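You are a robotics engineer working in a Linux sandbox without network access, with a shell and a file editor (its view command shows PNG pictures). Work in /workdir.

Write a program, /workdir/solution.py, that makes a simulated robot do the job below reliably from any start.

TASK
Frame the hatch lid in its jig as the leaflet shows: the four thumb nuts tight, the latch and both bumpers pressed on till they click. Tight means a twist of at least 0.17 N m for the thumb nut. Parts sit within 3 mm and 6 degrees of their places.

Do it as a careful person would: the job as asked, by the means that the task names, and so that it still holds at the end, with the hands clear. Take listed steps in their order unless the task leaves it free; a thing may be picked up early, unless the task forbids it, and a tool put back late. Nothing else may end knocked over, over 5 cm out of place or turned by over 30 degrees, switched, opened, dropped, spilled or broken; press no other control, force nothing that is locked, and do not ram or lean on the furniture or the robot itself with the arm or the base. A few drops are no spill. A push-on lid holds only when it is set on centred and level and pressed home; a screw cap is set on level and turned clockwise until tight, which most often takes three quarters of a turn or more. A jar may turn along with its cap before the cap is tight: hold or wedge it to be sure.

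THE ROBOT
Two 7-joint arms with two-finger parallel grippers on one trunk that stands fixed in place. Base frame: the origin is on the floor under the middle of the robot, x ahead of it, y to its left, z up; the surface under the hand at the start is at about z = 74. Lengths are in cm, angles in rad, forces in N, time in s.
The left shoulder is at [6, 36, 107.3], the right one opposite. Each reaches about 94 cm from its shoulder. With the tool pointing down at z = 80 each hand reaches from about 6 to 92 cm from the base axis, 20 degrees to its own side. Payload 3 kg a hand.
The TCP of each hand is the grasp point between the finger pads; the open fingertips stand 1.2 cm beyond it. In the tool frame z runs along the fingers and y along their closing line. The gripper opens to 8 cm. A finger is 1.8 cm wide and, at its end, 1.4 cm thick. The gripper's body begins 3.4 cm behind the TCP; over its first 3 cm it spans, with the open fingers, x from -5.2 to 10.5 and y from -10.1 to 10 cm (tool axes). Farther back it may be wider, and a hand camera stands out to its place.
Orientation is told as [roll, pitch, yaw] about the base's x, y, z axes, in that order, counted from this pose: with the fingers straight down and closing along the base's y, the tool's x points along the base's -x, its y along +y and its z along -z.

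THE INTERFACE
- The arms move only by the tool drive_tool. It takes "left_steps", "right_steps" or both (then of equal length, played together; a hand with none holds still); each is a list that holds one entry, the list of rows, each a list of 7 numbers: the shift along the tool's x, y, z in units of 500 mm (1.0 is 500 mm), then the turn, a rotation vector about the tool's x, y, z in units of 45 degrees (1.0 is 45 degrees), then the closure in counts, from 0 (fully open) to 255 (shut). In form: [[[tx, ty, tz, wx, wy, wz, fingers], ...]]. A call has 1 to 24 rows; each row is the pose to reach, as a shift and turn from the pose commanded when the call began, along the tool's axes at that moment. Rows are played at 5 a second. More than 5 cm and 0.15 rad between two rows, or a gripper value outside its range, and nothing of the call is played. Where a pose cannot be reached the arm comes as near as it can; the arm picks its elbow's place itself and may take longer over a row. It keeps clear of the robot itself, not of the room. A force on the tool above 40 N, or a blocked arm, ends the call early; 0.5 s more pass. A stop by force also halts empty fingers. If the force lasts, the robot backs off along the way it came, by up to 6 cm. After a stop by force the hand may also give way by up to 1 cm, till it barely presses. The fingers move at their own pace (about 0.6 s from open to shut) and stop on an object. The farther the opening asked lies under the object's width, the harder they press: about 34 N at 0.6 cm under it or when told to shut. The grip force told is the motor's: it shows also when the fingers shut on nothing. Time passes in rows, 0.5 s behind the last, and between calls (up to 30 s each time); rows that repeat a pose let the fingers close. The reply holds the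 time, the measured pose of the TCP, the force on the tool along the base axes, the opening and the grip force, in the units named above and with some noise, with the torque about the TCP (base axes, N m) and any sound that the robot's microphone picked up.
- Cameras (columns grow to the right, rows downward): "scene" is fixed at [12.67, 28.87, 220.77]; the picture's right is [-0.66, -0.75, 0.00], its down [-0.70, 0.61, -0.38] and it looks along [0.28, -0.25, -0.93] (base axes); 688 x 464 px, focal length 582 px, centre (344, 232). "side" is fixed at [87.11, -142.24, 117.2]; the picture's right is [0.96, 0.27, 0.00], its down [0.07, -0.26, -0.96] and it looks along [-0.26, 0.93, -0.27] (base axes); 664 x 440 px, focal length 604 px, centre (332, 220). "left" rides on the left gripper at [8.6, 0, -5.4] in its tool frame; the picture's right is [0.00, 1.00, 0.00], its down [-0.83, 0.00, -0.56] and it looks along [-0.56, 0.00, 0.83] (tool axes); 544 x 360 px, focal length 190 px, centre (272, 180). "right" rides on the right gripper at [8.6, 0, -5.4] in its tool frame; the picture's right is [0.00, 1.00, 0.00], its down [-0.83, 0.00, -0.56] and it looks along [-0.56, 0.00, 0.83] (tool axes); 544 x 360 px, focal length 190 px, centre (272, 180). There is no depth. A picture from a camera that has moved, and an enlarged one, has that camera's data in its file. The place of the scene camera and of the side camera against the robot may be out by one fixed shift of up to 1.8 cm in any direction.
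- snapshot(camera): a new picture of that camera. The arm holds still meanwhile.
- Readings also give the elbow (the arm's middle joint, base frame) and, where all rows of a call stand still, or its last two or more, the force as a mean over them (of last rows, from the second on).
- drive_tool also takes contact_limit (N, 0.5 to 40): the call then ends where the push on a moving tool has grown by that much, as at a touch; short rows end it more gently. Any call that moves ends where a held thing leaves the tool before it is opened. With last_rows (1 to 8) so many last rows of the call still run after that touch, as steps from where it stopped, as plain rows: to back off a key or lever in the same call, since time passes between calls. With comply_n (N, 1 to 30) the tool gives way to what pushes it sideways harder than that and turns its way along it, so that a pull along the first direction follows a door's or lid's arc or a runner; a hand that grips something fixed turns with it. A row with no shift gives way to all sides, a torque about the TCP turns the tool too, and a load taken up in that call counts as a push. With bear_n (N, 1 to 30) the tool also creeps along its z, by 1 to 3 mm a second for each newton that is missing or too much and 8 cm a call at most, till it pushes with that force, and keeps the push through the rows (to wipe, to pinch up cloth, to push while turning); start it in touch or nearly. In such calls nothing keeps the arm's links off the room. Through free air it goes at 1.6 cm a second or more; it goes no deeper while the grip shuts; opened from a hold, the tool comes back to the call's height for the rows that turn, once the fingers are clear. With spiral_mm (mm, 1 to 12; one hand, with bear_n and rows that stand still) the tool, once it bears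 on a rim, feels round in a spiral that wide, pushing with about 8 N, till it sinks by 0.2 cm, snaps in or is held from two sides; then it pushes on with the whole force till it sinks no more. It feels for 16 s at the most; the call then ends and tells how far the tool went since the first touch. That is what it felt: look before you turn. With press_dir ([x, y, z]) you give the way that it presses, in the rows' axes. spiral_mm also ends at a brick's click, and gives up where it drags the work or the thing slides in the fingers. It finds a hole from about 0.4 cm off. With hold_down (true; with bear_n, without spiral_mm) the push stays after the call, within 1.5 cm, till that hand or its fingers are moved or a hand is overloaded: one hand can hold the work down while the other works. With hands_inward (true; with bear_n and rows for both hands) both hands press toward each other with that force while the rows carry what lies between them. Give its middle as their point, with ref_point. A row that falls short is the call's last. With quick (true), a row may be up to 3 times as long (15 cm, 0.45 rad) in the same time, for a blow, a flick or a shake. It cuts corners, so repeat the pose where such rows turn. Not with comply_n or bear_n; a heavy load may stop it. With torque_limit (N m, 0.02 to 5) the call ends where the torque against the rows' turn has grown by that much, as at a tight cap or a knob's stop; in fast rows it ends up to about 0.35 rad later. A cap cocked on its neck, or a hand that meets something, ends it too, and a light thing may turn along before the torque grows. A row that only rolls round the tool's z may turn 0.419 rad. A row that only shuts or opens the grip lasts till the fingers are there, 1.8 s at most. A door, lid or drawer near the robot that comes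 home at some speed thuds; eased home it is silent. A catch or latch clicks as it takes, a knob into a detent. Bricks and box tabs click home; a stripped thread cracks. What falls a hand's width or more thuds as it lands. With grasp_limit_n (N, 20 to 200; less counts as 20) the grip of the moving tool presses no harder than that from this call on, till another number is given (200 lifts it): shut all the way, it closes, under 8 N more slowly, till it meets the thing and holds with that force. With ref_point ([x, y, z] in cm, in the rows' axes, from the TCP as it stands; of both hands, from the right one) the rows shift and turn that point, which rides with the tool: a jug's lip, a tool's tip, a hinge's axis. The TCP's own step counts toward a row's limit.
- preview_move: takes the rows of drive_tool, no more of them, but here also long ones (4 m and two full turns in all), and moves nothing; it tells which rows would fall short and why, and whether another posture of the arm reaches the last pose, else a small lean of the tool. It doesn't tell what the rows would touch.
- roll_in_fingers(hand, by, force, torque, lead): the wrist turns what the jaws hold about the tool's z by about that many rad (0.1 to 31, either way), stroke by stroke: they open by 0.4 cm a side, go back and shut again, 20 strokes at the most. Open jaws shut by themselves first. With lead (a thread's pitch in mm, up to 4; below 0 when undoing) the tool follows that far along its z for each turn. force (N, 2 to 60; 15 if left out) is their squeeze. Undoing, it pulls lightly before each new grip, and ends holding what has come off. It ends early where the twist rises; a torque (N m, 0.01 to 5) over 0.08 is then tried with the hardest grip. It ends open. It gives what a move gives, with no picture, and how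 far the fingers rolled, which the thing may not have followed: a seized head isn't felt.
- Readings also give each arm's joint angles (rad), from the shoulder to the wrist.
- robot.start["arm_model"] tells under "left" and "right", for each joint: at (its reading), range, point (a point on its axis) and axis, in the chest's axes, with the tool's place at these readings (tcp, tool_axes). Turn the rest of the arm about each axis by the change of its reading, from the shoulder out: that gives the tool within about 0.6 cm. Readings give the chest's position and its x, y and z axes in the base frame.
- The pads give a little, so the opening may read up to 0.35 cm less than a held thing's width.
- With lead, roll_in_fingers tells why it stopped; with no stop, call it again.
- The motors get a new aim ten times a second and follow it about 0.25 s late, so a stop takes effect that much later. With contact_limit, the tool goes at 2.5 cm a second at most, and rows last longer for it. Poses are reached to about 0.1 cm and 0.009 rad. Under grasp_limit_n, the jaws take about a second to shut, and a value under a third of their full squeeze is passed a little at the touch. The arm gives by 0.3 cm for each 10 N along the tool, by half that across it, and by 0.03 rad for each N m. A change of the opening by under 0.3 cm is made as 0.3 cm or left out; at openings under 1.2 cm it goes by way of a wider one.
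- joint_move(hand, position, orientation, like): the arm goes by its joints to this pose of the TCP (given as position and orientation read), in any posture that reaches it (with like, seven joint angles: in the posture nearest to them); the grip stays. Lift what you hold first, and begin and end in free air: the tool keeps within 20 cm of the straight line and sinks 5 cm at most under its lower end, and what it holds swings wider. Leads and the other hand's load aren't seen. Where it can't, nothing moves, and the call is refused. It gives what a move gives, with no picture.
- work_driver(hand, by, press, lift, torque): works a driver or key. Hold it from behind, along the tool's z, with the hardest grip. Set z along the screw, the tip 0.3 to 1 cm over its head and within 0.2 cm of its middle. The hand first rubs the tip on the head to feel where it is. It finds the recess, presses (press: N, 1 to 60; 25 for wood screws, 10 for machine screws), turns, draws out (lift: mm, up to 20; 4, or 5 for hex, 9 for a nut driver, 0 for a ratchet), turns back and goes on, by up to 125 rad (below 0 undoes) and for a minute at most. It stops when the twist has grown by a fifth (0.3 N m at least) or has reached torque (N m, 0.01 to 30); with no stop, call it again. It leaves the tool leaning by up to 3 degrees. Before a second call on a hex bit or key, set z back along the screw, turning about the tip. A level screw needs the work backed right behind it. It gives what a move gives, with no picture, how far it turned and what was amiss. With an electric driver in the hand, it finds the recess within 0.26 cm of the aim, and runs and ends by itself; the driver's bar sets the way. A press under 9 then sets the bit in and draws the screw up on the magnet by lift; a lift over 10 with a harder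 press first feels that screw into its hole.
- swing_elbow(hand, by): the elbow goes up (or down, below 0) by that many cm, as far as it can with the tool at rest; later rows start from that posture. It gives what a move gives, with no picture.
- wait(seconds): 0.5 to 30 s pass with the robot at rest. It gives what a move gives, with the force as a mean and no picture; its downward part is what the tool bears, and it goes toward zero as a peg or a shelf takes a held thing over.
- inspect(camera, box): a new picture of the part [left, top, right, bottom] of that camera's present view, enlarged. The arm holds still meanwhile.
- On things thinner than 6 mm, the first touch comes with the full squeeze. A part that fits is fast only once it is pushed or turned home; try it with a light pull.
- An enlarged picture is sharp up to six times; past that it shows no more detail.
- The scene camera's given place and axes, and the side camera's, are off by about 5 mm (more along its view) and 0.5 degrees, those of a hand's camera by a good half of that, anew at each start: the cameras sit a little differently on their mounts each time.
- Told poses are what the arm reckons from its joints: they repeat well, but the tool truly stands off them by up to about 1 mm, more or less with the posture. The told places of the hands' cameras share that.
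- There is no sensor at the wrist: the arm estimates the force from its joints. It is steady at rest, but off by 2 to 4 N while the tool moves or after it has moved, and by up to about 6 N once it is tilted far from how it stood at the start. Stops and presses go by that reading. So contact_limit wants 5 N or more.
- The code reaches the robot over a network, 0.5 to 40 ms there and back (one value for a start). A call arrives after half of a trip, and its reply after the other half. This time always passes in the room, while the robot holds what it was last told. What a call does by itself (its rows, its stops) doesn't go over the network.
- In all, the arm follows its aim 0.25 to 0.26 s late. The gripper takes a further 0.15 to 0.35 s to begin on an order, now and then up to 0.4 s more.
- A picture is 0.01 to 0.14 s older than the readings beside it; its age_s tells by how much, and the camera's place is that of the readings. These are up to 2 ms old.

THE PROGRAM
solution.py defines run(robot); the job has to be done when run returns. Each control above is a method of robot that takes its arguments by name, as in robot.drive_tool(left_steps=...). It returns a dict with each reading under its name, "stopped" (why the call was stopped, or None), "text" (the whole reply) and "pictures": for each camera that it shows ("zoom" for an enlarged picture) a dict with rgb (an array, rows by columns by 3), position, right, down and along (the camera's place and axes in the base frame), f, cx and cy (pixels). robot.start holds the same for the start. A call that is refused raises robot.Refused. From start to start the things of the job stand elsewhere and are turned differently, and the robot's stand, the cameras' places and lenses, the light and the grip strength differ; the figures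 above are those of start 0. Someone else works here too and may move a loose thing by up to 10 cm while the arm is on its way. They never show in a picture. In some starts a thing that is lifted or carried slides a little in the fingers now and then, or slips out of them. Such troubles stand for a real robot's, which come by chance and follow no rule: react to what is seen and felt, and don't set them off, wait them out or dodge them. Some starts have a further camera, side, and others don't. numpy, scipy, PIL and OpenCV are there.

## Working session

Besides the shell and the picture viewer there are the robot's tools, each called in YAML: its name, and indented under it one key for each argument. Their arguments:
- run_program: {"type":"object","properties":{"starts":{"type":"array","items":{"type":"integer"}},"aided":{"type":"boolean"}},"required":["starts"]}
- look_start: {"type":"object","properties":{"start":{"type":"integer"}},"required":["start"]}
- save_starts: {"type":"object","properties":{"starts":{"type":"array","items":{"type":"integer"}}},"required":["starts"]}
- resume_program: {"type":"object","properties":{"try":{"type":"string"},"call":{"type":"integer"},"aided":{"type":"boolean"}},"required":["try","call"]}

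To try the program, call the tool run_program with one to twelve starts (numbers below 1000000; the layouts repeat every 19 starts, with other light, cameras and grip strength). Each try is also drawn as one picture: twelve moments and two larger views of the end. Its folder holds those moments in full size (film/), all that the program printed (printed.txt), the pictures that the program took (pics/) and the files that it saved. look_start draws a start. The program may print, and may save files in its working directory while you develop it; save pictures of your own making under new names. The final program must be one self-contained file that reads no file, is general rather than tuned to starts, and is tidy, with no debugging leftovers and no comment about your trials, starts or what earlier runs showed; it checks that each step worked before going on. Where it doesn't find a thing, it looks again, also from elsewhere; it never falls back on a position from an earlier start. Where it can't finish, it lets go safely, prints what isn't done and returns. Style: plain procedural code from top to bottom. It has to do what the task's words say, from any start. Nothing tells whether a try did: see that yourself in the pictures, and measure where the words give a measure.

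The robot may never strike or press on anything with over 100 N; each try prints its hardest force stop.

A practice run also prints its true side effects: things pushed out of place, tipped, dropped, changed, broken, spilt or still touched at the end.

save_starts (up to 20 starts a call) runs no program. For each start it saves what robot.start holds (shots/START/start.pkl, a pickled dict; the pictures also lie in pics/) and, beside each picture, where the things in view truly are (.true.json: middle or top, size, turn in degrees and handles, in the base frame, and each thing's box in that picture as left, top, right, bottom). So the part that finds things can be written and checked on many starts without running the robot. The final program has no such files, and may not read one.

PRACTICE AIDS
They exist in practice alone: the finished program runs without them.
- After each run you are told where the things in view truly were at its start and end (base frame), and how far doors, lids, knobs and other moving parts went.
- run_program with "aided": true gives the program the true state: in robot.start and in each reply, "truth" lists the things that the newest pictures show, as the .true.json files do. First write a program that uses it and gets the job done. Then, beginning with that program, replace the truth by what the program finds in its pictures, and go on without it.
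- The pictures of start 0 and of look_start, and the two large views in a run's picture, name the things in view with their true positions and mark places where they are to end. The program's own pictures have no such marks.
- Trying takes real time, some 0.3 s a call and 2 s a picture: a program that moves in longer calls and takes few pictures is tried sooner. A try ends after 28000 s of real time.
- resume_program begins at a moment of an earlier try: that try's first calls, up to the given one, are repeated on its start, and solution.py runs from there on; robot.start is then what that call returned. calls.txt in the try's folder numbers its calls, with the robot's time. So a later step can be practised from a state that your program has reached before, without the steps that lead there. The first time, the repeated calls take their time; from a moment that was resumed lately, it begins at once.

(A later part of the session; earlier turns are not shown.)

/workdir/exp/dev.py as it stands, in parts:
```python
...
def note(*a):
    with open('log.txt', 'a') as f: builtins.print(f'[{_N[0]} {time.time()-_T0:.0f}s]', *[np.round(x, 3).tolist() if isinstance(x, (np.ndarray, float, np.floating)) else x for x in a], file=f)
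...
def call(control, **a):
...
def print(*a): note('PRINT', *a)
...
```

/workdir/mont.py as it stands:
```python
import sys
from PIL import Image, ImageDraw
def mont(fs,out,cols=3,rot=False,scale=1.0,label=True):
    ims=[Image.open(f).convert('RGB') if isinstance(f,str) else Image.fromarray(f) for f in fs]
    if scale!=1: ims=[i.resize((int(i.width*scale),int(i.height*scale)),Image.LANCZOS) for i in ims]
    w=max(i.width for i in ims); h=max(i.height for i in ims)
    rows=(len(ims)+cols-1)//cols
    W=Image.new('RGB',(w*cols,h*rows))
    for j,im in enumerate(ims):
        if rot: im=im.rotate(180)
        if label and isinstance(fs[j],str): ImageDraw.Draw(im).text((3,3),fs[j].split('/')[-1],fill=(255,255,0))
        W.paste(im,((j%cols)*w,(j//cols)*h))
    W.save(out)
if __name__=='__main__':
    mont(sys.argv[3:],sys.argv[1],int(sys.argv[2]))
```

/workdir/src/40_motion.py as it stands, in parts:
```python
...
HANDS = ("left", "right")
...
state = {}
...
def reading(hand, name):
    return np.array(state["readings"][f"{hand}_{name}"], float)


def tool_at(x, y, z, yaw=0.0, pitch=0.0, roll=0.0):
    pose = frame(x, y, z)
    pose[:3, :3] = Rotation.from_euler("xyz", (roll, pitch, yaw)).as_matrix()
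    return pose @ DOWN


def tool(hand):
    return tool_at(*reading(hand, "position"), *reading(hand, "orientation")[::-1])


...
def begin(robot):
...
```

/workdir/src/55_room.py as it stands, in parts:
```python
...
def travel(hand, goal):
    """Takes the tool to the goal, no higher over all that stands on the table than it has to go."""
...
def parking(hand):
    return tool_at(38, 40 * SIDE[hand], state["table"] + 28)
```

```bash
cd /workdir; cat src/80_handle.py src/90_job.py exp/dev.py exp/t2.py; cat lg.sh off.py show.py
```

```text
# ------------------------------------------------------------------ close looks

def box_round(shape, pose, margin):
    corners = np.concatenate(shape["corners"])
    return apply(pose, list(itertools.product(*zip(corners.min(0) - margin, corners.max(0) + margin))))


def level(pose):
    return frame(*pose[:3, 3], heading(pose))


def tilt(pose):
    return float(np.arccos(np.clip(pose[2, 2], -1, 1)))


def see_loose(hand, part):
    """Takes a close look at a part that lies free; gives how far it is from where it was thought to be."""
    kind = part["kind"]
    views = views_of(hand, box_round(SHAPES[kind], part["pose"], 1.0), 2.0)
    pose, share, count = fit_flat(kind, part["pose"], views)
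    if share < 0.55 or count < 30:
        raise Trouble(f"the {kind} is not where it was")
    moved = length(between(part["pose"], pose) * (1, 1, 0, 0, 0, 5))
    part.update(pose=frame(*pose[:2, 3], part["pose"][2, 3], heading(pose)), share=share)
    return moved


def see_held(hand):
    """Finds how the part sits in the fingers."""
    part = state["held"][hand]
    kind, pivot = part["kind"], level(part["grip"] @ DOWN)
    shape, pose = add_shape(new_shape(), SHAPES[kind], inverse(pivot)), tool(hand) @ part["in_hand"] @ pivot
    views = views_of(hand, box_round(shape, pose, 0.6), 2.5)
    if SYMMETRY.get(kind, 1):
        best = fit(shape, pose, views, (0.25, 0, 0.25, 0, 0.05, 0), (0.3, 0.05, 0.1, 0.01, 0.03, 0.01))
    else:
        best = fit(shape, pose, views, (0.25, 0, 0, 0, 0, 0), (0.3, 0.05, 0.02, 0.005, 0.005, 0))
    if best[1] < 0.78:
        slid = fit(shape, pose, views, (0.9, 0, 0.6, 0, 0.2, 0), (0.3, 0.05, 0.1, 0.01, 0.03, 0.01))
        best = slid if slid[1] > best[1] + 0.08 else best
    if best[1] < 0.5:
        raise Trouble(f"the {kind} was not made out in the fingers")
    part["in_hand"] = inverse(tool(hand)) @ best[0] @ inverse(pivot)


def see_lid(hand):
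    """Finds the lid anew from where the hand is, with the parts that are on it; gives its pose and the views."""
    lid, shape = state["lid"], add_shape(new_shape(), LID, np.eye(4))
    for part in state["parts"]:
        if "slot" in part:
            add_shape(shape, SHAPES[part["kind"]], part["slot"])
    held = [(SHAPES[part["kind"]], tool(hand) @ part["in_hand"]) for part in state["held"].values()]
    views = views_of(hand, apply(lid, LID["points"]), 2.0)
    seen, share, count = fit(shape, lid, views, (0.3, 0.3, 0.2, 0, 0, 0), (0.2, 0.2, 0.1, 0.004, 0.004, 0.01), held)
    if share < 0.35:
        raise Trouble("the lid was not made out")
    return seen, views


def see_seated(hand, part, seat):
    """Tells whether the part lies in its seat, a pose in the lid's frame."""
    kind = part["kind"]
    lid, views = see_lid(hand)
    views += views_of(hand, box_round(SHAPES[kind], lid @ seat, 0.5), 1.0)
    slack = 0.15 if SYMMETRY.get(kind, 1) else 0
    pose, share, _ = fit(SHAPES[kind], lid @ seat, views, (slack, slack, 0.3, 0, 0, 0), (0.06, 0.06, 0.3, 0.03, 0.03, 0.01), standing(part))
    holes = apply(inverse(lid @ seat) @ pose, holes_of(kind))
    part["pose"] = pose
    return share > 0.55 and (np.abs(holes - holes_of(kind)) < (0.2, 0.2, 0.25)).all()


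def holes_of(kind):
    return np.array([(x, y, 0) for x, y in SHAPES[kind]["holes"]])


# ------------------------------------------------------------------ taking and fitting a part

def pick_up(hand, part, grip, held_grip):
    """Takes the part, unless a close look calls for a new plan; tells whether it did."""
    kind = part["kind"]
    choose_opening(hand, opening_for(kind, PICK_ROOM))
    travel(hand, raised(part["pose"] @ grip, 4.5))
    if see_loose(hand, part) > 0.7:
        return False
    goal = part["pose"] @ grip
    move(hand, raised(goal, 2.0), pace=2.0)
    settle(hand, raised(goal, 2.0), np.zeros((1, 3)), 0.1)
    if move(hand, goal, pace=0.4, contact_limit=8)["stopped"] and tool(hand)[2, 3] > goal[2, 3] + 0.3:
        raise Trouble(f"the fingers met something at the {kind}")
    set_fingers(hand, 0)
    if not holds(hand, kind) or width(hand) > PINCHES[kind][0] + 0.35:
        raise Trouble(f"the fingers did not close on the {kind}")
    part.update(grip=held_grip, in_hand=inverse(tool(hand)) @ goal @ inverse(held_grip))
    state["held"][hand] = part
    move(hand, raised(goal, 0.8), pace=0.5)
    see_held(hand)
    return True


def let_go(hand, room):
    """Opens the fingers a little, and draws them up."""
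    part = state["held"].pop(hand)
    part["pose"] = tool(hand) @ part["in_hand"]
    set_fingers(hand, opening_for(part["kind"], room))
    move(hand, raised(state["aim"][hand], 4.5), pace=1.5)


def set_down(hand, goal):
    part = state["held"][hand]
    travel(hand, raised(goal @ inverse(part["in_hand"]), 1.2))
    move(hand, raised(goal @ inverse(part["in_hand"]), 0.03), pace=0.3, contact_limit=7)
    let_go(hand, PICK_ROOM)
    part["pose"] = frame(*part["pose"][:2, 3], goal[2, 3], heading(part["pose"]))


def put_aside(hand):
    """Lays the held part on the nearest free place that the hand gets to."""
    part, maps = state["held"][hand], height_maps()
    kind, now = part["kind"], tool(hand)
    move(hand, raised(now, 1.5), pace=1.0)
    rests = np.array([pose for rest in itertools.islice(resting_places(kind, maps, now[:2, 3]), 60) for pose in alike(kind, rest)])
    costs = effort(hand, rests @ inverse(part["in_hand"]), opening_for(kind, PICK_ROOM), maps) if len(rests) else [np.inf]
    if np.isfinite(min(costs)):
        set_down(hand, rests[np.argmin(costs + 0.02 * np.arange(len(costs)))])
    else:
        move(hand, raised(now, state["table"] + TIP - now[2, 3]), pace=0.4, contact_limit=7)
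        let_go(hand, PICK_ROOM)


def rake(hand, first, last):
    """Drags a part over the table with the closed fingertips."""
    choose_opening(hand, 0)
    travel(hand, raised(first, 3.5))
    if move(hand, first, pace=0.4, contact_limit=8)["stopped"] and tool(hand)[2, 3] > first[2, 3] + 0.3:
        raise Trouble("the fingers met something behind the part")
    move(hand, last, pace=0.5, contact_limit=12)
    move(hand, state["aim"][hand] @ frame(z=-4), pace=1.5)


# How far over its seat a part comes to rest on its pins before it is screwed or pressed home.
FIRST_REST = {"nut": 0.57, "latch": 0.25, "bumper": 0.2}
PITCH = 0.1     # of the studs' thread
TWIST = 0.25    # N m to which a nut is drawn up


def thread_on(hand, seat):
    """Lines the held part up over its pins and lowers it on to them; gives the tool's pose with the part home."""
    part = state["held"][hand]
    kind, holes = part["kind"], holes_of(part["kind"])
    tips = [LID["pins"][np.linalg.norm(LID["pins"][:, :2] - at[:2], axis=1).argmin(), 2] for at in apply(seat, holes)]
    over = max(*tips, TUBE) - seat[2, 3]
    for attempt in range(3):
        hover = raised(state["lid"] @ seat @ inverse(part["in_hand"]), over + 0.7)
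        if attempt:
            move(hand, raised(tool(hand), hover[2, 3] - tool(hand)[2, 3]), hover, pace=1.0)
        else:
            travel(hand, hover)
        see_held(hand)
        home = level(see_lid(hand)[0] @ seat) @ inverse(part["in_hand"])
        settle(hand, raised(home, over + 0.22), apply(part["in_hand"], holes), 0.04)
        rest = home[2, 3] + FIRST_REST.get(kind, 0)
        move(hand, raised(home, max(FIRST_REST.get(kind, 0) - 0.15, 0)), pace=0.2, contact_limit=9)
        if tool(hand)[2, 3] > rest + 0.25:
            play(hand, [state["aim"][hand]] * 3, bear_n=10, spiral_mm=2)
        if tool(hand)[2, 3] < rest + 0.25:
            return home
    raise Trouble(f"the {kind} did not go on its pins")


def spin(hand, angle, **options):
    """Turns the tool about its own axis, clockwise from above."""
    turns = np.linspace(0, angle / 2, int(abs(angle) / 0.8) + 2)[1:]
    for _ in range(2):
        if play(hand, [state["aim"][hand] @ frame(yaw=turn) for turn in turns], **options)["stopped"]:
            return


def stroke(hand, home, height):
    """Turns the wrist back with open fingers, and then turns the nut by a long stroke; gives its angle."""
    radius, azimuth = to_polar(hand, home)[:2]
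    if hand not in state["held"]:
        set_fingers(hand, opening_for("nut", PICK_ROOM))
        spin(hand, to_polar(hand, tool(hand))[3] - 2.4)
    state["held"].pop(hand, None)
    turn = to_polar(hand, tool(hand))[3]
    move(hand, from_polar(hand, (radius, azimuth, home[2, 3] + height - 0.12, turn, 0, 0)), pace=1.0)
    set_fingers(hand, 0)
    spin(hand, turn + 2.4, torque_limit=0.6)
    return turn - to_polar(hand, tool(hand))[3]


def tighten(hand, home):
    """Runs the nut down its stud and draws it up; tells whether the twist was felt."""
    run, tight = 0.0, False
    for _ in range(14):
        run += stroke(hand, home, max(FIRST_REST["nut"] - PITCH * run / (2 * PI), 0))
        if run > 38:
            reply = call("roll_in_fingers", hand=hand, by=3.0, lead=10 * PITCH, force=30, torque=TWIST)
            state["aim"][hand], tight = tool(hand), "twist" in str(reply["stopped"])
            if tight:
                break
    set_fingers(hand, opening_for("nut", PICK_ROOM))
    move(hand, raised(state["aim"][hand], 4.5), pace=1.5)
    return tight


def press(hand):
    """Presses straight down, and eases off again; tells whether the part has clicked."""
    down = [float(share) for share in -tool(hand)[2, :3]]
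    for force in (14, 27, 30):
        play(hand, [state["aim"][hand]] * 5, bear_n=force, press_dir=down)
        if force > 20 and "snap" in state["heard"]:
            break
    else:
        move(hand, raised(tool(hand), -0.15), pace=0.1)
    play(hand, [state["aim"][hand]] * 5, bear_n=3, press_dir=down)
    return "snap" in state["heard"]


def set_in(hand, goal, slot):
    """Fits the held part into its slot, makes it fast, and checks it."""
    part = state["held"][hand]
    kind, seat, state["heard"] = part["kind"], inverse(state["lid"]) @ goal, ""
    home = thread_on(hand, seat)
    if kind == "nut":
        part["fast"] = tighten(hand, home)
    else:
        part["fast"] = kind not in FIRST_REST or press(hand)
        let_go(hand, DROP_ROOM)
    if not see_seated(hand, part, seat):
        raise Trouble(f"the {kind} is not seated")
    if not part["fast"]:
        print(f"the {kind} is not fast")
    part.update(pose=state["lid"] @ slot, slot=slot)


# ------------------------------------------------------------------ the job

# The leaflet's steps: a kind and its slots, as poses in the lid's frame.
CORNERS = [(-8.9, -12.9, 0), (8.9, -12.9, PI / 2), (8.9, 12.9, PI), (-8.9, 12.9, -PI / 2)]
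STEPS = [("bracket", [frame(x, y, 0, yaw) for x, y, yaw in CORNERS]),
         ("short tube", [frame(0, y) for y in (-12.9, 12.9)]),
         ("long tube", [frame(x, 0, 0, PI / 2) for x in (-8.9, 8.9)]),
         ("rib", [frame(0, y) for y in (-4.5, 4.5)]),
         ("hinge", [frame(8.9, 0, TUBE)]),
         ("gusset", [frame(x, y, TUBE, yaw) for x, y, yaw in CORNERS if x < 0]),
         ("nut", [frame(x, y, TUBE + PLATE) for x, y, _ in CORNERS]),
         ("latch", [frame(-5.8, 0)]),
         ("bumper", [frame(-8.9, y, TUBE) for y in (-5, 5)])]


def loose(kind):
    return [part for part in state["parts"] if part["kind"] == kind and "slot" not in part]


def open_slots(slots):
    return [slot for slot in slots if not any(np.allclose(part.get("slot", 0), slot) for part in state["parts"])]


def look_again(hand, part):
    """Forgets where the part was, and scans round that place."""
    x, y = part["pose"][:2, 3]
    state["parts"] = [other for other in state["parts"] if other is not part]
    scan(hand, x - 5, y, 26, 0.2, (x - 15, x + 15, y - 18, y + 18))


def do_step(kind, slots):
    state["setbacks"] = 0
    while open_slots(slots):
        state["setbacks"] += 0.0
        if state["setbacks"] > 6:
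            raise Trouble(f"the {kind} step took too many tries")
        if not loose(kind):
            raise Trouble(f"no {kind} was found")
        carry = plan_carry(loose(kind), open_slots(slots))
        if carry is None:
            part = max(loose(kind), key=lambda part: part["share"])
            hand, first, last = plan_rake(part)
            rake(hand, first, last)
            state["setbacks"] += 1
            look_again(hand, part)
            continue
        part, hand, grip, held_grip, goal, slot = carry
        try:
            if not pick_up(hand, part, grip, held_grip):
                state["setbacks"] += 0.3
            elif slot is None:
                state["setbacks"] += 0.3
                set_down(hand, goal)
            else:
                set_in(hand, goal, slot)
        except Trouble as trouble:
            print(trouble)
            state["setbacks"] += 1
            if hand in state["held"]:
                put_aside(hand)
            move(hand, raised(tool(hand), 3))
            look_again(hand, part)


# ================= development hooks
import pickle, time, sys, traceback, builtins
_T0 = time.time(); _N = [0]; _K = [0]
def note(*a):
    with open('log.txt', 'a') as f: builtins.print(f'[{_N[0]} {time.time()-_T0:.0f}s]', *[np.round(x, 3).tolist() if isinstance(x, (np.ndarray, float, np.floating)) else x for x in a], file=f)
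def p6(P): return np.r_[P[:3, 3], Rotation.from_matrix(P[:3, :3]).as_euler('xyz')]
_call = call
def call(control, **a):
    _N[0] += 1
    r = _call(control, **a)
    extra = {k: v for k, v in r.items() if not k.startswith(('left', 'right', 'chest', 'stop', 'truth', 'hardest')) and k not in ('stopped', 'text', 't', 'pictures')}
    if control in ('inspect', 'snapshot'):
        pass
    elif r.get('stopped') or extra or 'bear_n' in a or control != 'drive_tool':
        h = a.get('hand') or ('left' if 'left_steps' in a else 'right')
        note('CALL', control, {k: v for k, v in a.items() if 'steps' not in k and k != 'press_dir'}, str(r.get('stopped')).replace('stopped in ', '').replace('the force on the tool changed by as much as was asked', 'CONTACT').split('; the commanded')[0][:110], extra, 't', r['t'], r[h + '_position'], 'F', r[h + '_wrist_force'], 'w', r[h + '_gripper_width'])
    return r
def overlay(view, shape, pose, things=()):
    im = view['rgb'].copy(); e = find_edges(view, shape, pose, 0.15, things)
    if e:
        for p, w in zip(e['pixel'], match(e, np.zeros(6), 0.025)[1]):
            cv2.circle(im, (int((p[0]-.5)*16), int((p[1]-.5)*16)), 12, (0, 255, 0) if w > 0.4 else (255, 0, 0), -1, cv2.LINE_AA, 4)
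    return im
_fit = fit
def fit(shape, pose, views, search, free, things=()):
    out = _fit(shape, pose, views, search, free, things); who = sys._getframe(1).f_code.co_name
    if who == '<genexpr>': who = sys._getframe(3).f_code.co_name
    if who != 'find_parts' and views:
        _K[0] += 1; name = f'f{_N[0]:04d}_{_K[0]}_{who}'
        note('fit', name, 'd', between(pose, out[0]), 'q', round(out[1], 2), out[2], len(views))
        ims = [overlay(v, shape, out[0], things) for v in views[:6]]; c = min(len(ims), 2 if len(ims) < 5 else 3)
        ims += [ims[0] * 0] * (-len(ims) % c)
        cv2.imwrite(name + '.jpg', np.vstack([np.hstack(ims[i:i + c]) for i in range(0, len(ims), c)])[..., ::-1])
    return out
import builtins
def print(*a): note('PRINT', *a)
def checkpoint(tag=''):
    pickle.dump({k: v for k, v in state.items() if k not in ('robot',)}, open(f'state{_N[0]:04d}.pkl', 'wb')); note('checkpoint', tag)
def restore(robot, path):
    state.update(pickle.load(open(path, 'rb')), robot=robot); _N[0] = int(path[-8:-4]); state.setdefault('aim', {h: tool(h) for h in HANDS})
_move = move
def move(hand, *goals, **o):
    r = _move(hand, *goals, **o)
    if sys._getframe(1).f_code.co_name in ('travel','settle','let_go','pick_up','tighten','stroke','look_again') and not r['stopped']: return r
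    note(' move', sys._getframe(1).f_code.co_name, hand[0], 'err', between(goals[-1], tool(hand)), 'F', reading(hand, 'wrist_force'), 'w', width(hand), 'STOP' if r['stopped'] else '')
    return r
_settle = settle
def settle(hand, goal, points, tol):
    n = _N[0]; m = _settle(hand, goal, points, tol)
    if tol < .1: note(' settle', m, _N[0] - n)
    return m
_plan_carry = plan_carry
def plan_carry(parts, slots):
    checkpoint(parts[0]['kind'])
    out = _plan_carry(parts, slots)
    if out:
        part, hand, grip, held, goal, slot = out
        note('PLAN', part['kind'], hand, p6(part['pose'])[[0, 1, 5]].round(1), 'grip', p6(grip).round(2), 'to', p6(goal)[[0, 1, 5]].round(1), slot is not None)
    return out
_plan_rake = plan_rake
def plan_rake(part):
    out = _plan_rake(part); note('PLAN rake', part['kind'], out[0], p6(out[1]).round(2), p6(out[2])[:2].round(1)); return out
_look_again = look_again
def look_again(hand, part):
    checkpoint('lost'); note('LOST', part['kind'], p6(part['pose']).round(2))
    P = part['pose'][:3, 3]; maps = height_maps(); got = []
    choose_opening(hand, 8)
    poses = np.array([aimed_at(hand, P, t, p, 22) for t in (0, 0.8, -0.8, 1.6, -1.6, 2.2, -2.2) for p in (0.3, 0, -0.3)])
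    poses = poses[np.isfinite(effort(hand, poses, 8, maps))]
    eyes = (poses @ state['mount'][hand])[:, :3, 3]
    if len(poses):
        i, j = np.unravel_index(np.linalg.norm(eyes[:, None] - eyes, axis=2).argmax(), (len(eyes),) * 2)
        for k in (0, i, j):
            travel(hand, poses[k]); got.append(views_of(hand, P + grid(-11, 11, -11, 11, 0, 5), 2.4))
    pickle.dump((part, got), open(f'lost{_N[0]:04d}.pkl', 'wb'))
    _look_again(hand, part)
def run(robot):
    begin(robot)
    try:
        locate_lid()
        for hand in HANDS: calibrate(hand); survey(hand)
        checkpoint('surveyed')
        for kind, slots in STEPS: do_step(kind, slots)
        checkpoint('end')
        for hand in HANDS: travel(hand, parking(hand))
        builtins.print('all done')
    except Exception as e:
        note(traceback.format_exc()); builtins.print(repr(e))
#!/bin/bash
# usage: lg.sh run  -> the notable lines of a log
grep -v "EXTRA\|checkpoint" runs/$1/log.txt | grep "PLAN\|PRINT\|CALL\|Trouble" | sed 's/stopped: stopped in row/row/; s/the force on the tool changed by as much as was asked.*line/CONTACT/; s/drive_tool //' | cut -c1-${2:-200}
import pickle,glob,json,time,sys
for f in sorted(glob.glob('/workdir/src/*.py')): exec(compile(open(f).read(),f,'exec'))
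from PIL import Image
from mont import mont
def survey_views(s):
    V=pickle.load(open(glob.glob(f'/workdir/runs/00[67]_start{s}/survey.pkl')[0],'rb'))
    H=hand_shape(8.0)
    for v in V: v['hand']=[(H,v['tool'])]
    return V
def truth(s):
    return json.load(open(f'/workdir/shots/{s}/pics/000_scene.true.json'))['things']
def draw(view,shape,pose,things=(),k=2,im=None):
    if im is None: im=cv2.resize(view['rgb'],None,fx=k,fy=k,interpolation=cv2.INTER_CUBIC)
    e=find_edges(view,shape,pose,0.15,things)
    if e:
        o,w,s=match(e,np.zeros(6),0.025)
        for p,ww in zip(e['pixel'],w):
            cv2.circle(im,(int((p[0]*k-.5)*16),int((p[1]*k-.5)*16)),14,(0,255,0) if ww>0.4 else (255,0,0),-1,cv2.LINE_AA,4)
    return im
def load_state(run,n=None):
    f=sorted(glob.glob(f'/workdir/runs/{run}/state*.pkl'))[-1] if n is None else f'/workdir/runs/{run}/state{n:04d}.pkl'
    state.update(pickle.load(open(f,'rb')))
def pic_name(run,call):
    calls=[int(l.split()[0]) for l in open(f'/workdir/runs/{run}/calls.txt') if 'inspect' in l]
    names=sorted((f.split('/')[-1][:-9] for f in glob.glob(f'/workdir/runs/{run}/pics/*_zoom.png')),key=int)
    return dict(zip(calls[::-1],names[::-1]))[call]
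def pic_view(run,name,hand,opening=8.0):
    if isinstance(name,int): name=pic_name(run,name)
    j=json.load(open(f'/workdir/runs/{run}/pics/{name}_zoom.json')); told=camera_pose(j)
    return dict(rgb=np.array(Image.open(f'/workdir/runs/{run}/pics/{name}_zoom.png').convert('RGB')),f=j['f'],centre=np.array([j['cx'],j['cy']]),camera=told@state['mount_error'][hand],hand=[(hand_shape(opening),told@inverse(state['mount'][hand]))])
import sys,glob
from PIL import Image, ImageDraw
# usage: show.py run cols pattern...  (tiles of 544x360 picked with pattern:index)
run,cols=sys.argv[1],int(sys.argv[2]); ims=[]
for p in sys.argv[3:]:
    p,_,k=p.partition(':')
    for f in sorted(glob.glob(f'/workdir/runs/{run}/{p}')):
        im=Image.open(f).convert('RGB')
        if k:
            c=max(im.width//544,1); k=int(k); im=im.crop(((k%c)*544,(k//c)*360,(k%c)*544+544,(k//c)*360+360))
        im.thumbnail((544,360) if cols>1 else (1088,720)); ImageDraw.Draw(im).text((3,3),f.split('/')[-1],fill=(255,255,0)); ims.append(im)
w,h=max(i.width for i in ims),max(i.height for i in ims)
W=Image.new('RGB',(w*cols,h*((len(ims)+cols-1)//cols)))
for j,im in enumerate(ims): W.paste(im,((j%cols)*w,(j//cols)*h))
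W.thumbnail((1300,1000)); W.save('/tmp/m.png')
```

```bash
cd /workdir; ls runs | tail -30 | tr '\n' ' '; echo; ls runs/017_start19 | grep -v '^f0\|^state' | tr '\n' ' '; nproc; ./lg.sh 017_start19 170 | tail -30
```

```text
007_start15 007_start16 007_start17 007_start18 008_start0 008_start13 009_start0 010_start0 011_start0 012_start0 013_start1 013_start15 013_start16 014_start20 014_start21 014_start22 014_start23 014_start25 014_start26 015_start20 015_start21 015_start22 015_start23 016_start22 017_start19 017_start24 017_start27 017_start28 017_start40 017_start42 
calls.txt film film.png log.txt lost0229.pkl lost0261.pkl lost0308.pkl lost0388.pkl pics printed.txt solution.py 2
[85 126s] PLAN bracket left [66.9, 20.6, -1.6] grip [0.0, 2.2, 1.5, -3.14, 0.0, -1.57] to [69.9, 7.9, 3.1] True
[103 143s] PLAN bracket left [42.9, 14.1, 0.8] grip [2.2, 0.0, 1.5, 3.14, 0.0, 3.14] to [52.1, 7.9, -1.6] True
[121 162s] PLAN bracket left [53.0, 26.0, -1.2] grip [2.2, 0.0, 1.5, 3.14, 0.0, 3.14] to [52.1, -17.9, -0.0] True
[137 177s] PLAN bracket left [45.9, 30.5, 3.0] grip [0.0, 2.45, 1.7, -3.14, -0.28, -1.57] to [69.9, -17.9, 1.6] True
[153 195s] PLAN short tube left [72.9, 43.7, 0.1] grip [0.0, 0.0, 1.5, 3.14, 0.0, 3.14] to [61.0, 7.9, -0.0] True
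[178 216s] PLAN short tube right [78.9, 0.6, 2.9] grip [0.25, -0.0, 1.7, 3.14, 0.28, -0.0] to [61.0, -17.9, 3.1] True
[201 236s] PLAN long tube right [73.6, -24.0, 3.0] grip [0.0, 0.0, 1.5, 3.14, 0.0, 3.14] to [69.9, -5.0, 1.6] True
[212 245s] CALL {} row 6 (right hand): the held thing left the tool {} t 240.5 [73.13, -18.73, 79.62] F [-1.4, -0.9, -0.6] w 0.0
[212 245s] PRINT the long tube slipped out of the fingers
[234 265s] PLAN long tube right [64.4, -60.4, 2.4] grip [0.0, 0.0, 1.5, 3.14, 0.0, -0.0] to [69.9, -5.0, -1.6] True
[244 273s] CALL {} row 5 (right hand): the held thing left the tool {} t 273.4 [68.85, -51.29, 77.55] F [-1.1, -1.5, -2.0] w 0.0
[244 273s] PRINT the long tube slipped out of the fingers
[266 290s] PLAN long tube right [67.3, -55.2, 2.7] grip [0.0, 0.0, 1.5, 3.14, 0.0, 3.14] to [69.9, -5.0, 1.6] True
[293 313s] PRINT the long tube is not seated
[313 327s] PLAN long tube right [73.4, -22.7, 0.1] grip [1.75, 0.0, 1.7, 3.14, 0.28, 3.14] to [69.9, -5.0, 1.6] True
[339 346s] CALL {'contact_limit': 9} row 6 (right hand): CONTACT {} t 353.2 [69.99, -3.21, 77.85] F [-1.6, -0.5, 0.0] w 1.18
[340 397s] CALL {'bear_n': 10, 'spiral_mm': 2} None {'the right tool went since the first touch': [-0.15, 0.03, -0.11]} t 370.4 [69.87, -3.14, 77.75] F [-0.8, -0.4, 6.5] 
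[353 406s] CALL {'contact_limit': 9} row 6 (right hand): CONTACT {} t 375.9 [70.02, -3.26, 77.73] F [-1.2, -0.2, -2.3] w 1.18
[354 462s] CALL {'bear_n': 10, 'spiral_mm': 2} None {'the right tool went since the first touch': [-0.08, 0.06, -0.03]} t 393.0 [69.97, -3.15, 77.72] F [-0.5, -3.6, 3.4] 
[367 470s] CALL {'contact_limit': 9} row 6 (right hand): CONTACT {} t 398.2 [70.0, -3.22, 77.7] F [-0.2, -0.2, -0.7] w 1.2
[368 510s] CALL {'bear_n': 10, 'spiral_mm': 2} row 3 (right hand): the force on the tool passed its limit at 40 N (the readings are from after the stop) {'the right tool 
[368 510s] PRINT the long tube did not go on its pins
    raise Trouble(f"no {kind} was found")
<run_path>.Trouble: no long tube was found
```

View /workdir/start0/pics/000_scene.png

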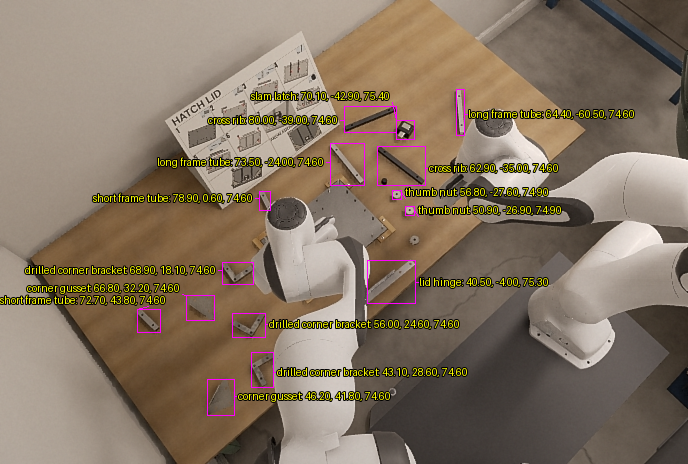

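```bash
cd /workdir; grep -n "^\[2[789][0-9] " runs/017_start19/log.txt | cut -c1-190 | head -20; grep "^\[2[34][0-9] " runs/017_start42/log.txt | cut -c1-190 | head -20; ls runs/017_start19/f029* runs/017_start42/f024*; python3 show.py 017_start19 1 'f0293*seated*'; cp /tmp/m.png /tmp/m1.png; python3 show.py 017_start42 2 'f0243*'
```

```text
95:[275 298s] fit f0275_54_see_held d [0.001, -0.009, -0.016, -0.001, 0.007, 0.001] q 0.87 149 2
96:[278 302s] fit f0278_55_see_held d [-0.026, -0.027, 0.078, 0.001, -0.016, 0.001] q 0.79 146 2
97:[282 304s] fit f0282_56_see_lid d [0.053, 0.017, -0.02, 0.001, -0.0, -0.0] q 0.67 423 4
98:[285 306s]  settle 0.046 3
99:[286 309s]  move thread_on r err [-0.0, -0.004, -0.134, 0.004, -0.004, 0.003] F [-0.8, 0.1, 0.5] w 1.18 
100:[292 313s] fit f0292_57_see_lid d [0.031, 0.016, -0.02, 0.0, -0.0, -0.0] q 0.64 985 4
101:[293 313s] fit f0293_58_see_seated d [-0.031, -0.007, 0.231, 0.004, -0.006, -0.001] q 0.78 345 5
102:[293 313s] PRINT the long tube is not seated
103:[294 314s]  move do_step r err [0.029, 0.03, 0.05, 0.0, 0.0, 0.0] F [-1.7, -0.4, -2.2] w 1.97 
104:[294 314s] checkpoint lost
105:[294 314s] LOST long tube [69.95, -5.03, 75.11, 0.0, -0.01, 1.57]
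[232 261s] fit f0232_54_see_lid d [0.032, 0.053, 0.014, 0.0, -0.001, -0.004] q 0.65 947 2
[233 261s] fit f0233_55_see_seated d [-0.022, 0.003, 0.046, -0.0, 0.009, 0.0] q 0.91 392 3
[233 261s] checkpoint long tube
[233 261s] PLAN long tube left [77.4, 3.1, 1.7] grip [0.0, 0.21, 1.91, 2.9, 0.0, -0.0] to [52.1, -0.0, 1.6] True
[237 265s] fit f0237_56_see_loose d [-0.038, 0.069, 0.086, -0.0, 0.0, 0.002] q 0.83 212 2
[243 269s] fit f0243_57_see_held d [-0.001, 0.117, -0.026, 0.003, -0.014, 0.008] q 0.49 150 2
[243 269s] fit f0243_58_see_held d [-0.011, 0.074, 0.578, 0.002, -0.203, -0.007] q 0.41 103 2
[243 269s] PRINT the long tube was not made out in the fingers
[244 269s]  move put_aside l err [0.02, -0.002, 0.02, 0.002, -0.0, 0.0] F [-1.3, 1.0, -0.5] w 1.18 
[246 272s]  move set_down l err [-0.037, 0.043, -0.062, -0.001, -0.001, -0.006] F [-0.8, -0.3, 0.7] w 1.18 
[249 274s]  move do_step l err [0.01, 0.01, 0.01, 0.0, 0.002, -0.0] F [-1.5, 0.2, -0.2] w 2.27 
[249 274s] checkpoint lost
[249 274s] LOST long tube [63.29, 2.96, 74.91, 0.0, 0.0, 1.58]
runs/017_start19/f0292_57_see_lid.jpg
runs/017_start19/f0293_58_see_seated.jpg
runs/017_start42/f0243_57_see_held.jpg
runs/017_start42/f0243_58_see_held.jpg
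```

View /tmp/m1.png

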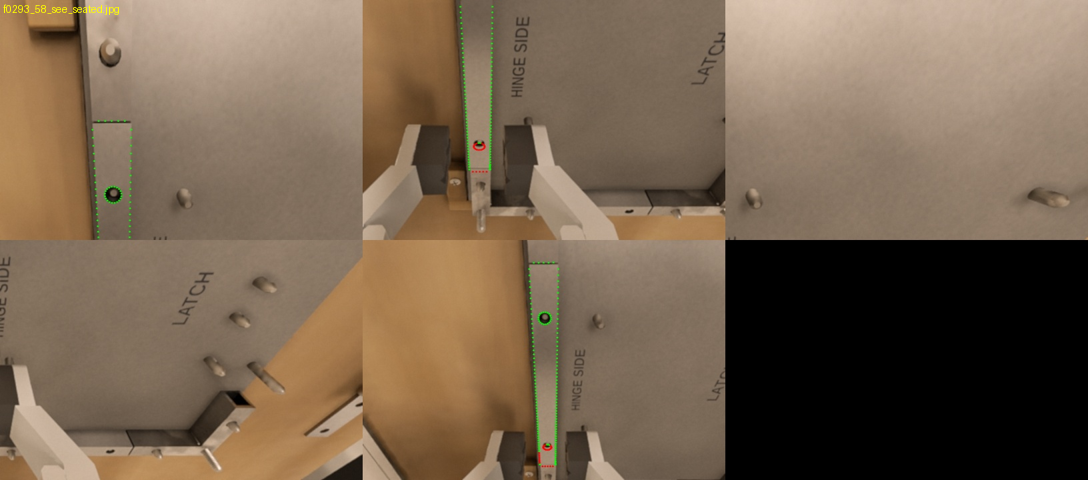

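View /tmp/m.png

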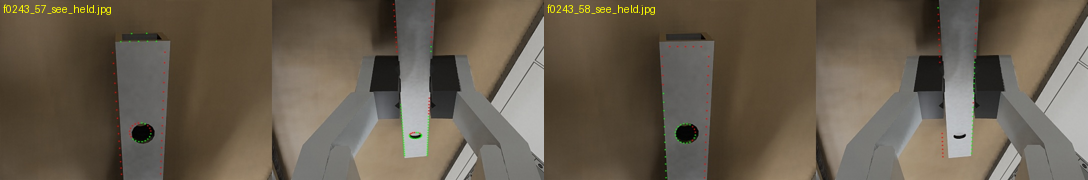

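```bash
cd /workdir; cat > t_elb.py <<'E'
from off import *
for run in sys.argv[1:]:
    print(run)
    for f in sorted(glob.glob(f'runs/{run}/state*.pkl')):
        s=pickle.load(open(f,'rb')); r=s['readings']; out=f[-8:-4]
        for h in HANDS:
            j=np.array(r[h+'_joint angles']); sh=s['shoulder'][h]; p=np.array(r[h+'_position'])-sh; e=np.array(r[h+'_elbow'])-sh
            lat=(p[0]*e[1]-p[1]*e[0])/np.hypot(*p[:2])
            out+=f' | {h[0]} r{np.hypot(*p[:2]):3.0f} az{np.arctan2(p[1],p[0]):5.1f} lat{lat:4.0f} j '+' '.join(f'{x:4.1f}' for x in j[:5])
        print(out)
E
python3 t_elb.py 017_start27 | cut -c1-140; python3 - <<'E'
import pickle
s=pickle.load(open('/workdir/shots/0/start.pkl','rb'))
import numpy as np
for k,v in s['arm_model']['left'].items(): print(k,np.round(v,2).tolist())
E
```

```text
017_start27
0085 | l r 32 az  0.1 lat   2 j -0.0 -0.7 -0.1  2.8 -0.1 | r r 35 az  0.0 lat   5 j -0.3 -0.4  0.3  2.5  0.1
0103 | l r 40 az -0.7 lat   8 j -0.2  0.3  0.8  2.7 -0.7 | r r 32 az -0.1 lat   5 j -0.3 -0.7  0.2  2.8  0.2
0126 | l r 55 az -0.5 lat  12 j -0.3  0.6  0.7  2.2 -0.7 | r r 32 az -0.1 lat   5 j -0.3 -0.7  0.2  2.8  0.2
0153 | l r 32 az  0.1 lat -14 j -0.7 -0.8  0.6  2.8  0.5 | r r 40 az  0.6 lat -15 j -0.6  0.5  1.1  2.6 -1.0
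0181 | l r 68 az -0.8 lat   8 j  0.4  0.8  0.5  1.7 -0.5 | r r 32 az -0.1 lat -20 j -2.5  0.9  2.3  2.8 -0.7
0201 | l r 46 az -0.5 lat   7 j -0.1  0.4  0.5  2.5 -0.5 | r r 32 az -0.1 lat -20 j -2.5  0.9  2.3  2.8 -0.7
0227 | l r 63 az -0.9 lat  13 j  0.2  0.8  0.8  2.0 -1.4 | r r 32 az -0.1 lat -20 j -2.5  0.9  2.3  2.8 -0.7
0256 | l r 32 az  0.1 lat -14 j -0.7 -0.8  0.6  2.8  0.5 | r r 61 az  0.6 lat -21 j -0.4  1.1  1.1  1.9 -1.2
0268 | l r 32 az  0.1 lat -14 j -0.7 -0.8  0.6  2.8  0.5 | r r 51 az  0.7 lat -25 j -0.6  1.0  1.2  2.3 -1.3
0294 | l r 32 az  0.1 lat -14 j -0.7 -0.8  0.6  2.8  0.5 | r r 48 az  0.9 lat -24 j -0.4  0.9  1.2  2.4 -1.3
0323 | l r 32 az  0.1 lat -14 j -0.7 -0.8  0.6  2.8  0.5 | r r 51 az  0.7 lat -25 j -0.6  1.0  1.2  2.2 -1.3
0354 | l r 32 az  0.1 lat -14 j -0.7 -0.8  0.6  2.8  0.5 | r r 57 az  0.8 lat -15 j -0.0  0.8  0.8  1.9 -0.5
0385 | l r 62 az -0.6 lat  12 j -0.1  0.7  0.7  1.9 -0.7 | r r 32 az -0.1 lat  13 j -0.7 -0.8  0.6  2.8  0.5
0410 | l r 43 az -0.7 lat  12 j -0.5  0.4  1.0  2.6 -0.8 | r r 32 az -0.1 lat  13 j -0.7 -0.8  0.6  2.8  0.5
0437 | l r 57 az -0.9 lat  20 j -0.1  0.9  1.1  2.1 -1.1 | r r 32 az -0.1 lat  13 j -0.7 -0.8  0.6  2.8  0.4
0440 | l r 33 az  0.1 lat  19 j -2.4  0.9  2.3  2.8 -0.6 | r r 32 az -0.1 lat  13 j -0.7 -0.8  0.5  2.8  0.4
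0461 | l r 33 az  0.1 lat  19 j -2.4  0.9  2.3  2.8 -0.6 | r r 68 az -0.0 lat  -4 j -0.3  0.7  0.4  1.4 -0.2
0539 | l r 33 az  0.1 lat  17 j -2.5  0.8  2.4  2.8 -0.6 | r r 39 az  0.6 lat  -1 j  0.5  0.1  0.1  2.8 -0.1
0543 | l r 33 az  0.1 lat  17 j -2.5  0.8  2.4  2.8 -0.6 | r r 42 az  0.2 lat  -5 j -0.6  0.2  0.7  2.6 -0.4
0564 | l r 33 az  0.1 lat  17 j -2.5  0.8  2.4  2.8 -0.6 | r r 45 az  0.2 lat   8 j  1.6  0.3 -1.5  2.4  0.4
0646 | l r 33 az  0.1 lat  18 j -2.5  0.8  2.4  2.8 -0.6 | r r 54 az  0.4 lat  18 j  1.5  0.8 -1.0  2.2  1.0
at [0.44, 0.01, 0.08, 2.26, -0.0, 0.88, 0.53]
range [[-2.86, 2.86], [-1.73, 1.73], [-2.86, 2.86], [0.1, 3.04], [-2.86, 2.86], [-0.58, 3.12], [-3.65, 2.08]]
point [[6.0, 36.0, 0.0], [6.0, 36.0, 0.0], [6.26, 35.88, 31.6], [13.4, 31.73, 31.52], [43.46, 14.26, 13.26], [43.46, 14.26, 13.26], [51.07, 9.83, 2.56]]
axis [[0.0, 0.0, -1.0], [0.43, 0.9, 0.0], [-0.01, 0.0, -1.0], [0.5, 0.86, -0.0], [-0.66, 0.39, 0.64], [0.5, 0.86, -0.0], [-0.0, 0.0, 1.0]]Traceback (most recent call last):
  File "<stdin>", line 4, in <module>
    return _wrapfunc(a, 'round', decimals=decimals, out=out)
    return _wrapit(obj, method, *args, **kwds)
    result = getattr(arr, method)(*args, **kwds)
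numpy._core._exceptions._UFuncOutputCastingError: Cannot cast ufunc 'multiply' output from dtype('float64') to dtype('bool') with casting rule 'same_kind'
```

```bash
cd /workdir
cat > exp/t5.py <<'E'
def show(tag, h):
    j = reading(h, 'joint angles'); sh = state['shoulder'][h]; p = reading(h, 'position') - sh; e = reading(h, 'elbow') - sh
    note(tag, h, 't', state['readings']['t'], 'p', reading(h, 'position').round(2), 'lat', round((p[0]*e[1]-p[1]*e[0])/np.hypot(*p[:2])), 'elb', reading(h, 'elbow').round(0), 'j', j.round(1))
def run(robot):
    begin(robot)
    h = 'left'
    for goal in (tool_at(55, -12, 86, -1.0), parking(h), tool_at(70, 42, 86, 1.5), tool_at(68, -10, 86, -3.1), tool_at(42, 45, 86, 0.5), tool_at(45, 5, 86, -2.5), tool_at(30, 30, 86, 1.0), tool_at(65, -10, 86, 0.5), parking(h)):
        travel(h, goal); show('at', h)
        try:
            r = call('swing_elbow', hand=h, by=30); note(r['text'].split('\n')[0][:200]); show('   swung', h)
            state['aim'][h] = tool(h)
        except robot.Refused as e: note('refused', e)
E
./build.sh exp/dev.py exp/t5.py; cat build.sh
```

```text
#!/bin/bash
# usage: build.sh [extra files appended after src]
cd /workdir; cat src/*.py "$@" > solution.py; python3 -m py_compile solution.py
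```

run_program:
  starts: [0]

```text
start 0: the program crashed; ended at 57 s after 22 calls; force stops 0; side effects: none; picture: runs/018_start0/film.png
truly, at the start (base frame, cm): drilled corner bracket middle [42.8, 17.5, 74.6], turned 45.0 degrees; drilled corner bracket middle [56.0, 24.6, 74.6], turned -70.0 degrees; drilled corner bracket middle [43.1, 28.6, 74.6], turned 169.0 degrees; drilled corner bracket middle [68.9, 18.1, 74.6], turned -94.0 degrees; long frame tube middle [73.5, -24.0, 74.6], turned 174.0 degrees; short frame tube middle [72.7, 43.8, 74.6], turned -173.0 degrees; cross rib middle [80.0, -39.0, 74.6], turned -106.0 degrees; corner gusset middle [46.2, 41.8, 74.6], turned -21.0 degrees; long frame tube middle [64.4, -60.5, 74.6], turned -41.0 degrees; short frame tube middle [78.9, 0.6, 74.6], turned 166.0 degrees; cross rib middle [62.9, -35.0, 74.6], turned -173.0 degrees; corner gusset middle [66.8, 32.2, 74.6], turned 59.0 degrees; lid hinge middle [40.5, -4.0, 75.3], turned -92.0 degrees; slam latch middle [70.1, -42.9, 75.4], turned -162.0 degrees; thumb nut middle [56.8, -27.6, 74.9], turned 58.0 degrees; thumb nut middle [50.9, -26.9, 74.9], turned 117.0 degrees
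truly, at the end (base frame, cm): drilled corner bracket middle [42.8, 17.5, 74.6], turned 45.0 degrees; drilled corner bracket middle [56.0, 24.6, 74.6], turned -70.0 degrees; drilled corner bracket middle [43.1, 28.6, 74.6], turned 169.0 degrees; drilled corner bracket middle [68.9, 18.1, 74.6], turned -94.0 degrees; long frame tube middle [73.5, -24.0, 74.6], turned 174.0 degrees; short frame tube middle [72.7, 43.8, 74.6], turned -173.0 degrees; cross rib middle [80.0, -39.0, 74.6], turned -106.0 degrees; corner gusset middle [46.2, 41.8, 74.6], turned -21.0 degrees; long frame tube middle [64.4, -60.5, 74.6], turned -41.0 degrees; short frame tube middle [78.9, 0.6, 74.6], turned 166.0 degrees; cross rib middle [62.9, -35.0, 74.6], turned -173.0 degrees; corner gusset middle [66.8, 32.2, 74.6], turned 59.0 degrees; lid hinge middle [40.5, -4.0, 75.3], turned -92.0 degrees; slam latch middle [70.1, -42.9, 75.4], turned -162.0 degrees; thumb nut middle [56.8, -27.6, 74.9], turned 58.0 degrees; thumb nut middle [50.9, -26.9, 74.9], turned 117.0 degrees
Traceback (most recent call last):
  File "solution.py", line 1458, in run
    travel(h, goal); show('at', h)
    ~~~~~~^^^^^^^^^
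  File "solution.py", line 858, in travel
    raise Trouble(f"the {hand} arm was held up on its way")
<run_path>.Trouble: the left arm was held up on its way
```

```bash
cd /workdir; grep -v CALL runs/018_start0/log.txt | cut -c1-170 | head -30; grep CALL runs/018_start0/log.txt | cut -c1-250 | tail -3
```

```text
[2 2s] at left t 3.9 p [54.99, -12.02, 85.98] lat 3 elb [27.0, 20.0, 127.0] j [0.6, 0.7, 0.2, 1.6, -0.2, 0.8, -0.1]
[3 2s] t: 4.7
[3 2s]    swung left t 4.7 p [54.99, -11.98, 86.02] lat 3 elb [27.0, 20.0, 127.0] j [0.6, 0.7, 0.2, 1.6, -0.2, 0.8, -0.1]
[4 4s] at left t 8.4 p [37.86, 40.02, 101.84] lat 1 elb [-7.0, 36.0, 137.0] j [-0.1, -0.7, -0.1, 2.8, -0.0, 1.0, -0.1]
[5 4s] t: 9.3
[5 4s]    swung left t 9.3 p [37.89, 40.0, 101.84] lat 1 elb [-7.0, 36.0, 137.0] j [-0.1, -0.7, -0.1, 2.8, -0.0, 1.0, -0.1]
[6 6s] at left t 12.4 p [70.04, 41.98, 86.03] lat -1 elb [30.0, 38.0, 130.0] j [-0.0, 0.6, -0.1, 1.8, 0.0, 0.7, 1.4]
[7 6s] t: 13.2
[7 6s]    swung left t 13.2 p [70.03, 41.99, 86.07] lat -1 elb [30.0, 37.0, 130.0] j [-0.0, 0.6, -0.1, 1.9, 0.0, 0.7, 1.4]
[9 10s] at left t 21.9 p [67.99, -10.03, 85.91] lat 7 elb [35.0, 24.0, 115.0] j [0.2, 1.1, 0.7, 1.1, -0.7, 1.2, -2.2]
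[10 11s] t: 23.4
[10 11s]    swung left t 23.4 p [67.99, -10.07, 85.9] lat 2 elb [32.0, 19.0, 118.0] j [0.5, 1.0, 0.2, 1.1, -0.2, 1.1, -2.4]
[12 14s] at left t 30.4 p [42.04, 44.93, 85.98] lat 1 elb [12.0, 39.0, 139.0] j [0.4, -0.1, -0.6, 2.8, -0.1, 0.4, 0.3]
[13 14s] t: 31.2
[13 14s]    swung left t 31.2 p [42.07, 44.92, 85.98] lat 1 elb [12.0, 39.0, 139.0] j [0.4, -0.1, -0.6, 2.8, -0.1, 0.4, 0.3]
[15 17s] at left t 37.3 p [45.0, 5.1, 85.98] lat 0 elb [18.0, 26.0, 136.0] j [0.7, 0.2, -0.0, 2.4, 0.0, 0.5, -1.8]
[16 18s] t: 38.1
[16 18s]    swung left t 38.1 p [45.01, 5.1, 85.98] lat 0 elb [18.0, 26.0, 136.0] j [0.7, 0.2, -0.0, 2.4, 0.0, 0.5, -1.8]
[18 22s] at left t 47.8 p [31.32, 29.69, 86.03] lat -28 elb [-10.0, 11.0, 122.0] j [-0.7, -1.1, 1.5, 3.0, 1.4, 1.1, 0.4]
[19 23s] t: 48.6
[19 23s]    swung left t 48.6 p [31.34, 29.66, 86.03] lat -28 elb [-10.0, 11.0, 122.0] j [-0.7, -1.1, 1.5, 3.0, 1.4, 1.1, 0.4]
[20 24s] at left t 52.0 p [65.15, -9.92, 85.93] lat -13 elb [21.0, 7.0, 112.0] j [-1.8, -1.3, 1.9, 1.2, 1.2, 1.4, 0.7]
[21 25s] t: 53.9
[21 25s]    swung left t 53.9 p [65.11, -9.92, 85.94] lat -4 elb [27.0, 15.0, 121.0] j [-2.3, -0.9, 2.8, 1.3, 0.3, 1.0, 1.0]
[22 27s]  move travel l err [-8.84, -5.82, 3.68, -0.005, 0.002, -0.096] F [0.0, 0.3, -0.6] w 8.0 STOP
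[19 23s] CALL swing_elbow {'hand': 'left', 'by': 30} None {} t 48.6 [31.34, 29.66, 86.03] F [0.5, 0.6, -0.1] w 8.0
[21 25s] CALL swing_elbow {'hand': 'left', 'by': 30} None {} t 53.9 [65.11, -9.92, 85.94] F [-0.2, 0.9, -0.9] w 8.0
[22 27s] CALL drive_tool {} row 15 (left hand): the arm was blocked (forearm on something outside) {'the left forearm leant on something, up to 90 N': ''} t 57.2 [46.84, 34.18, 98.32] F [0.0, 0.3, -0.6] w 8.0
```

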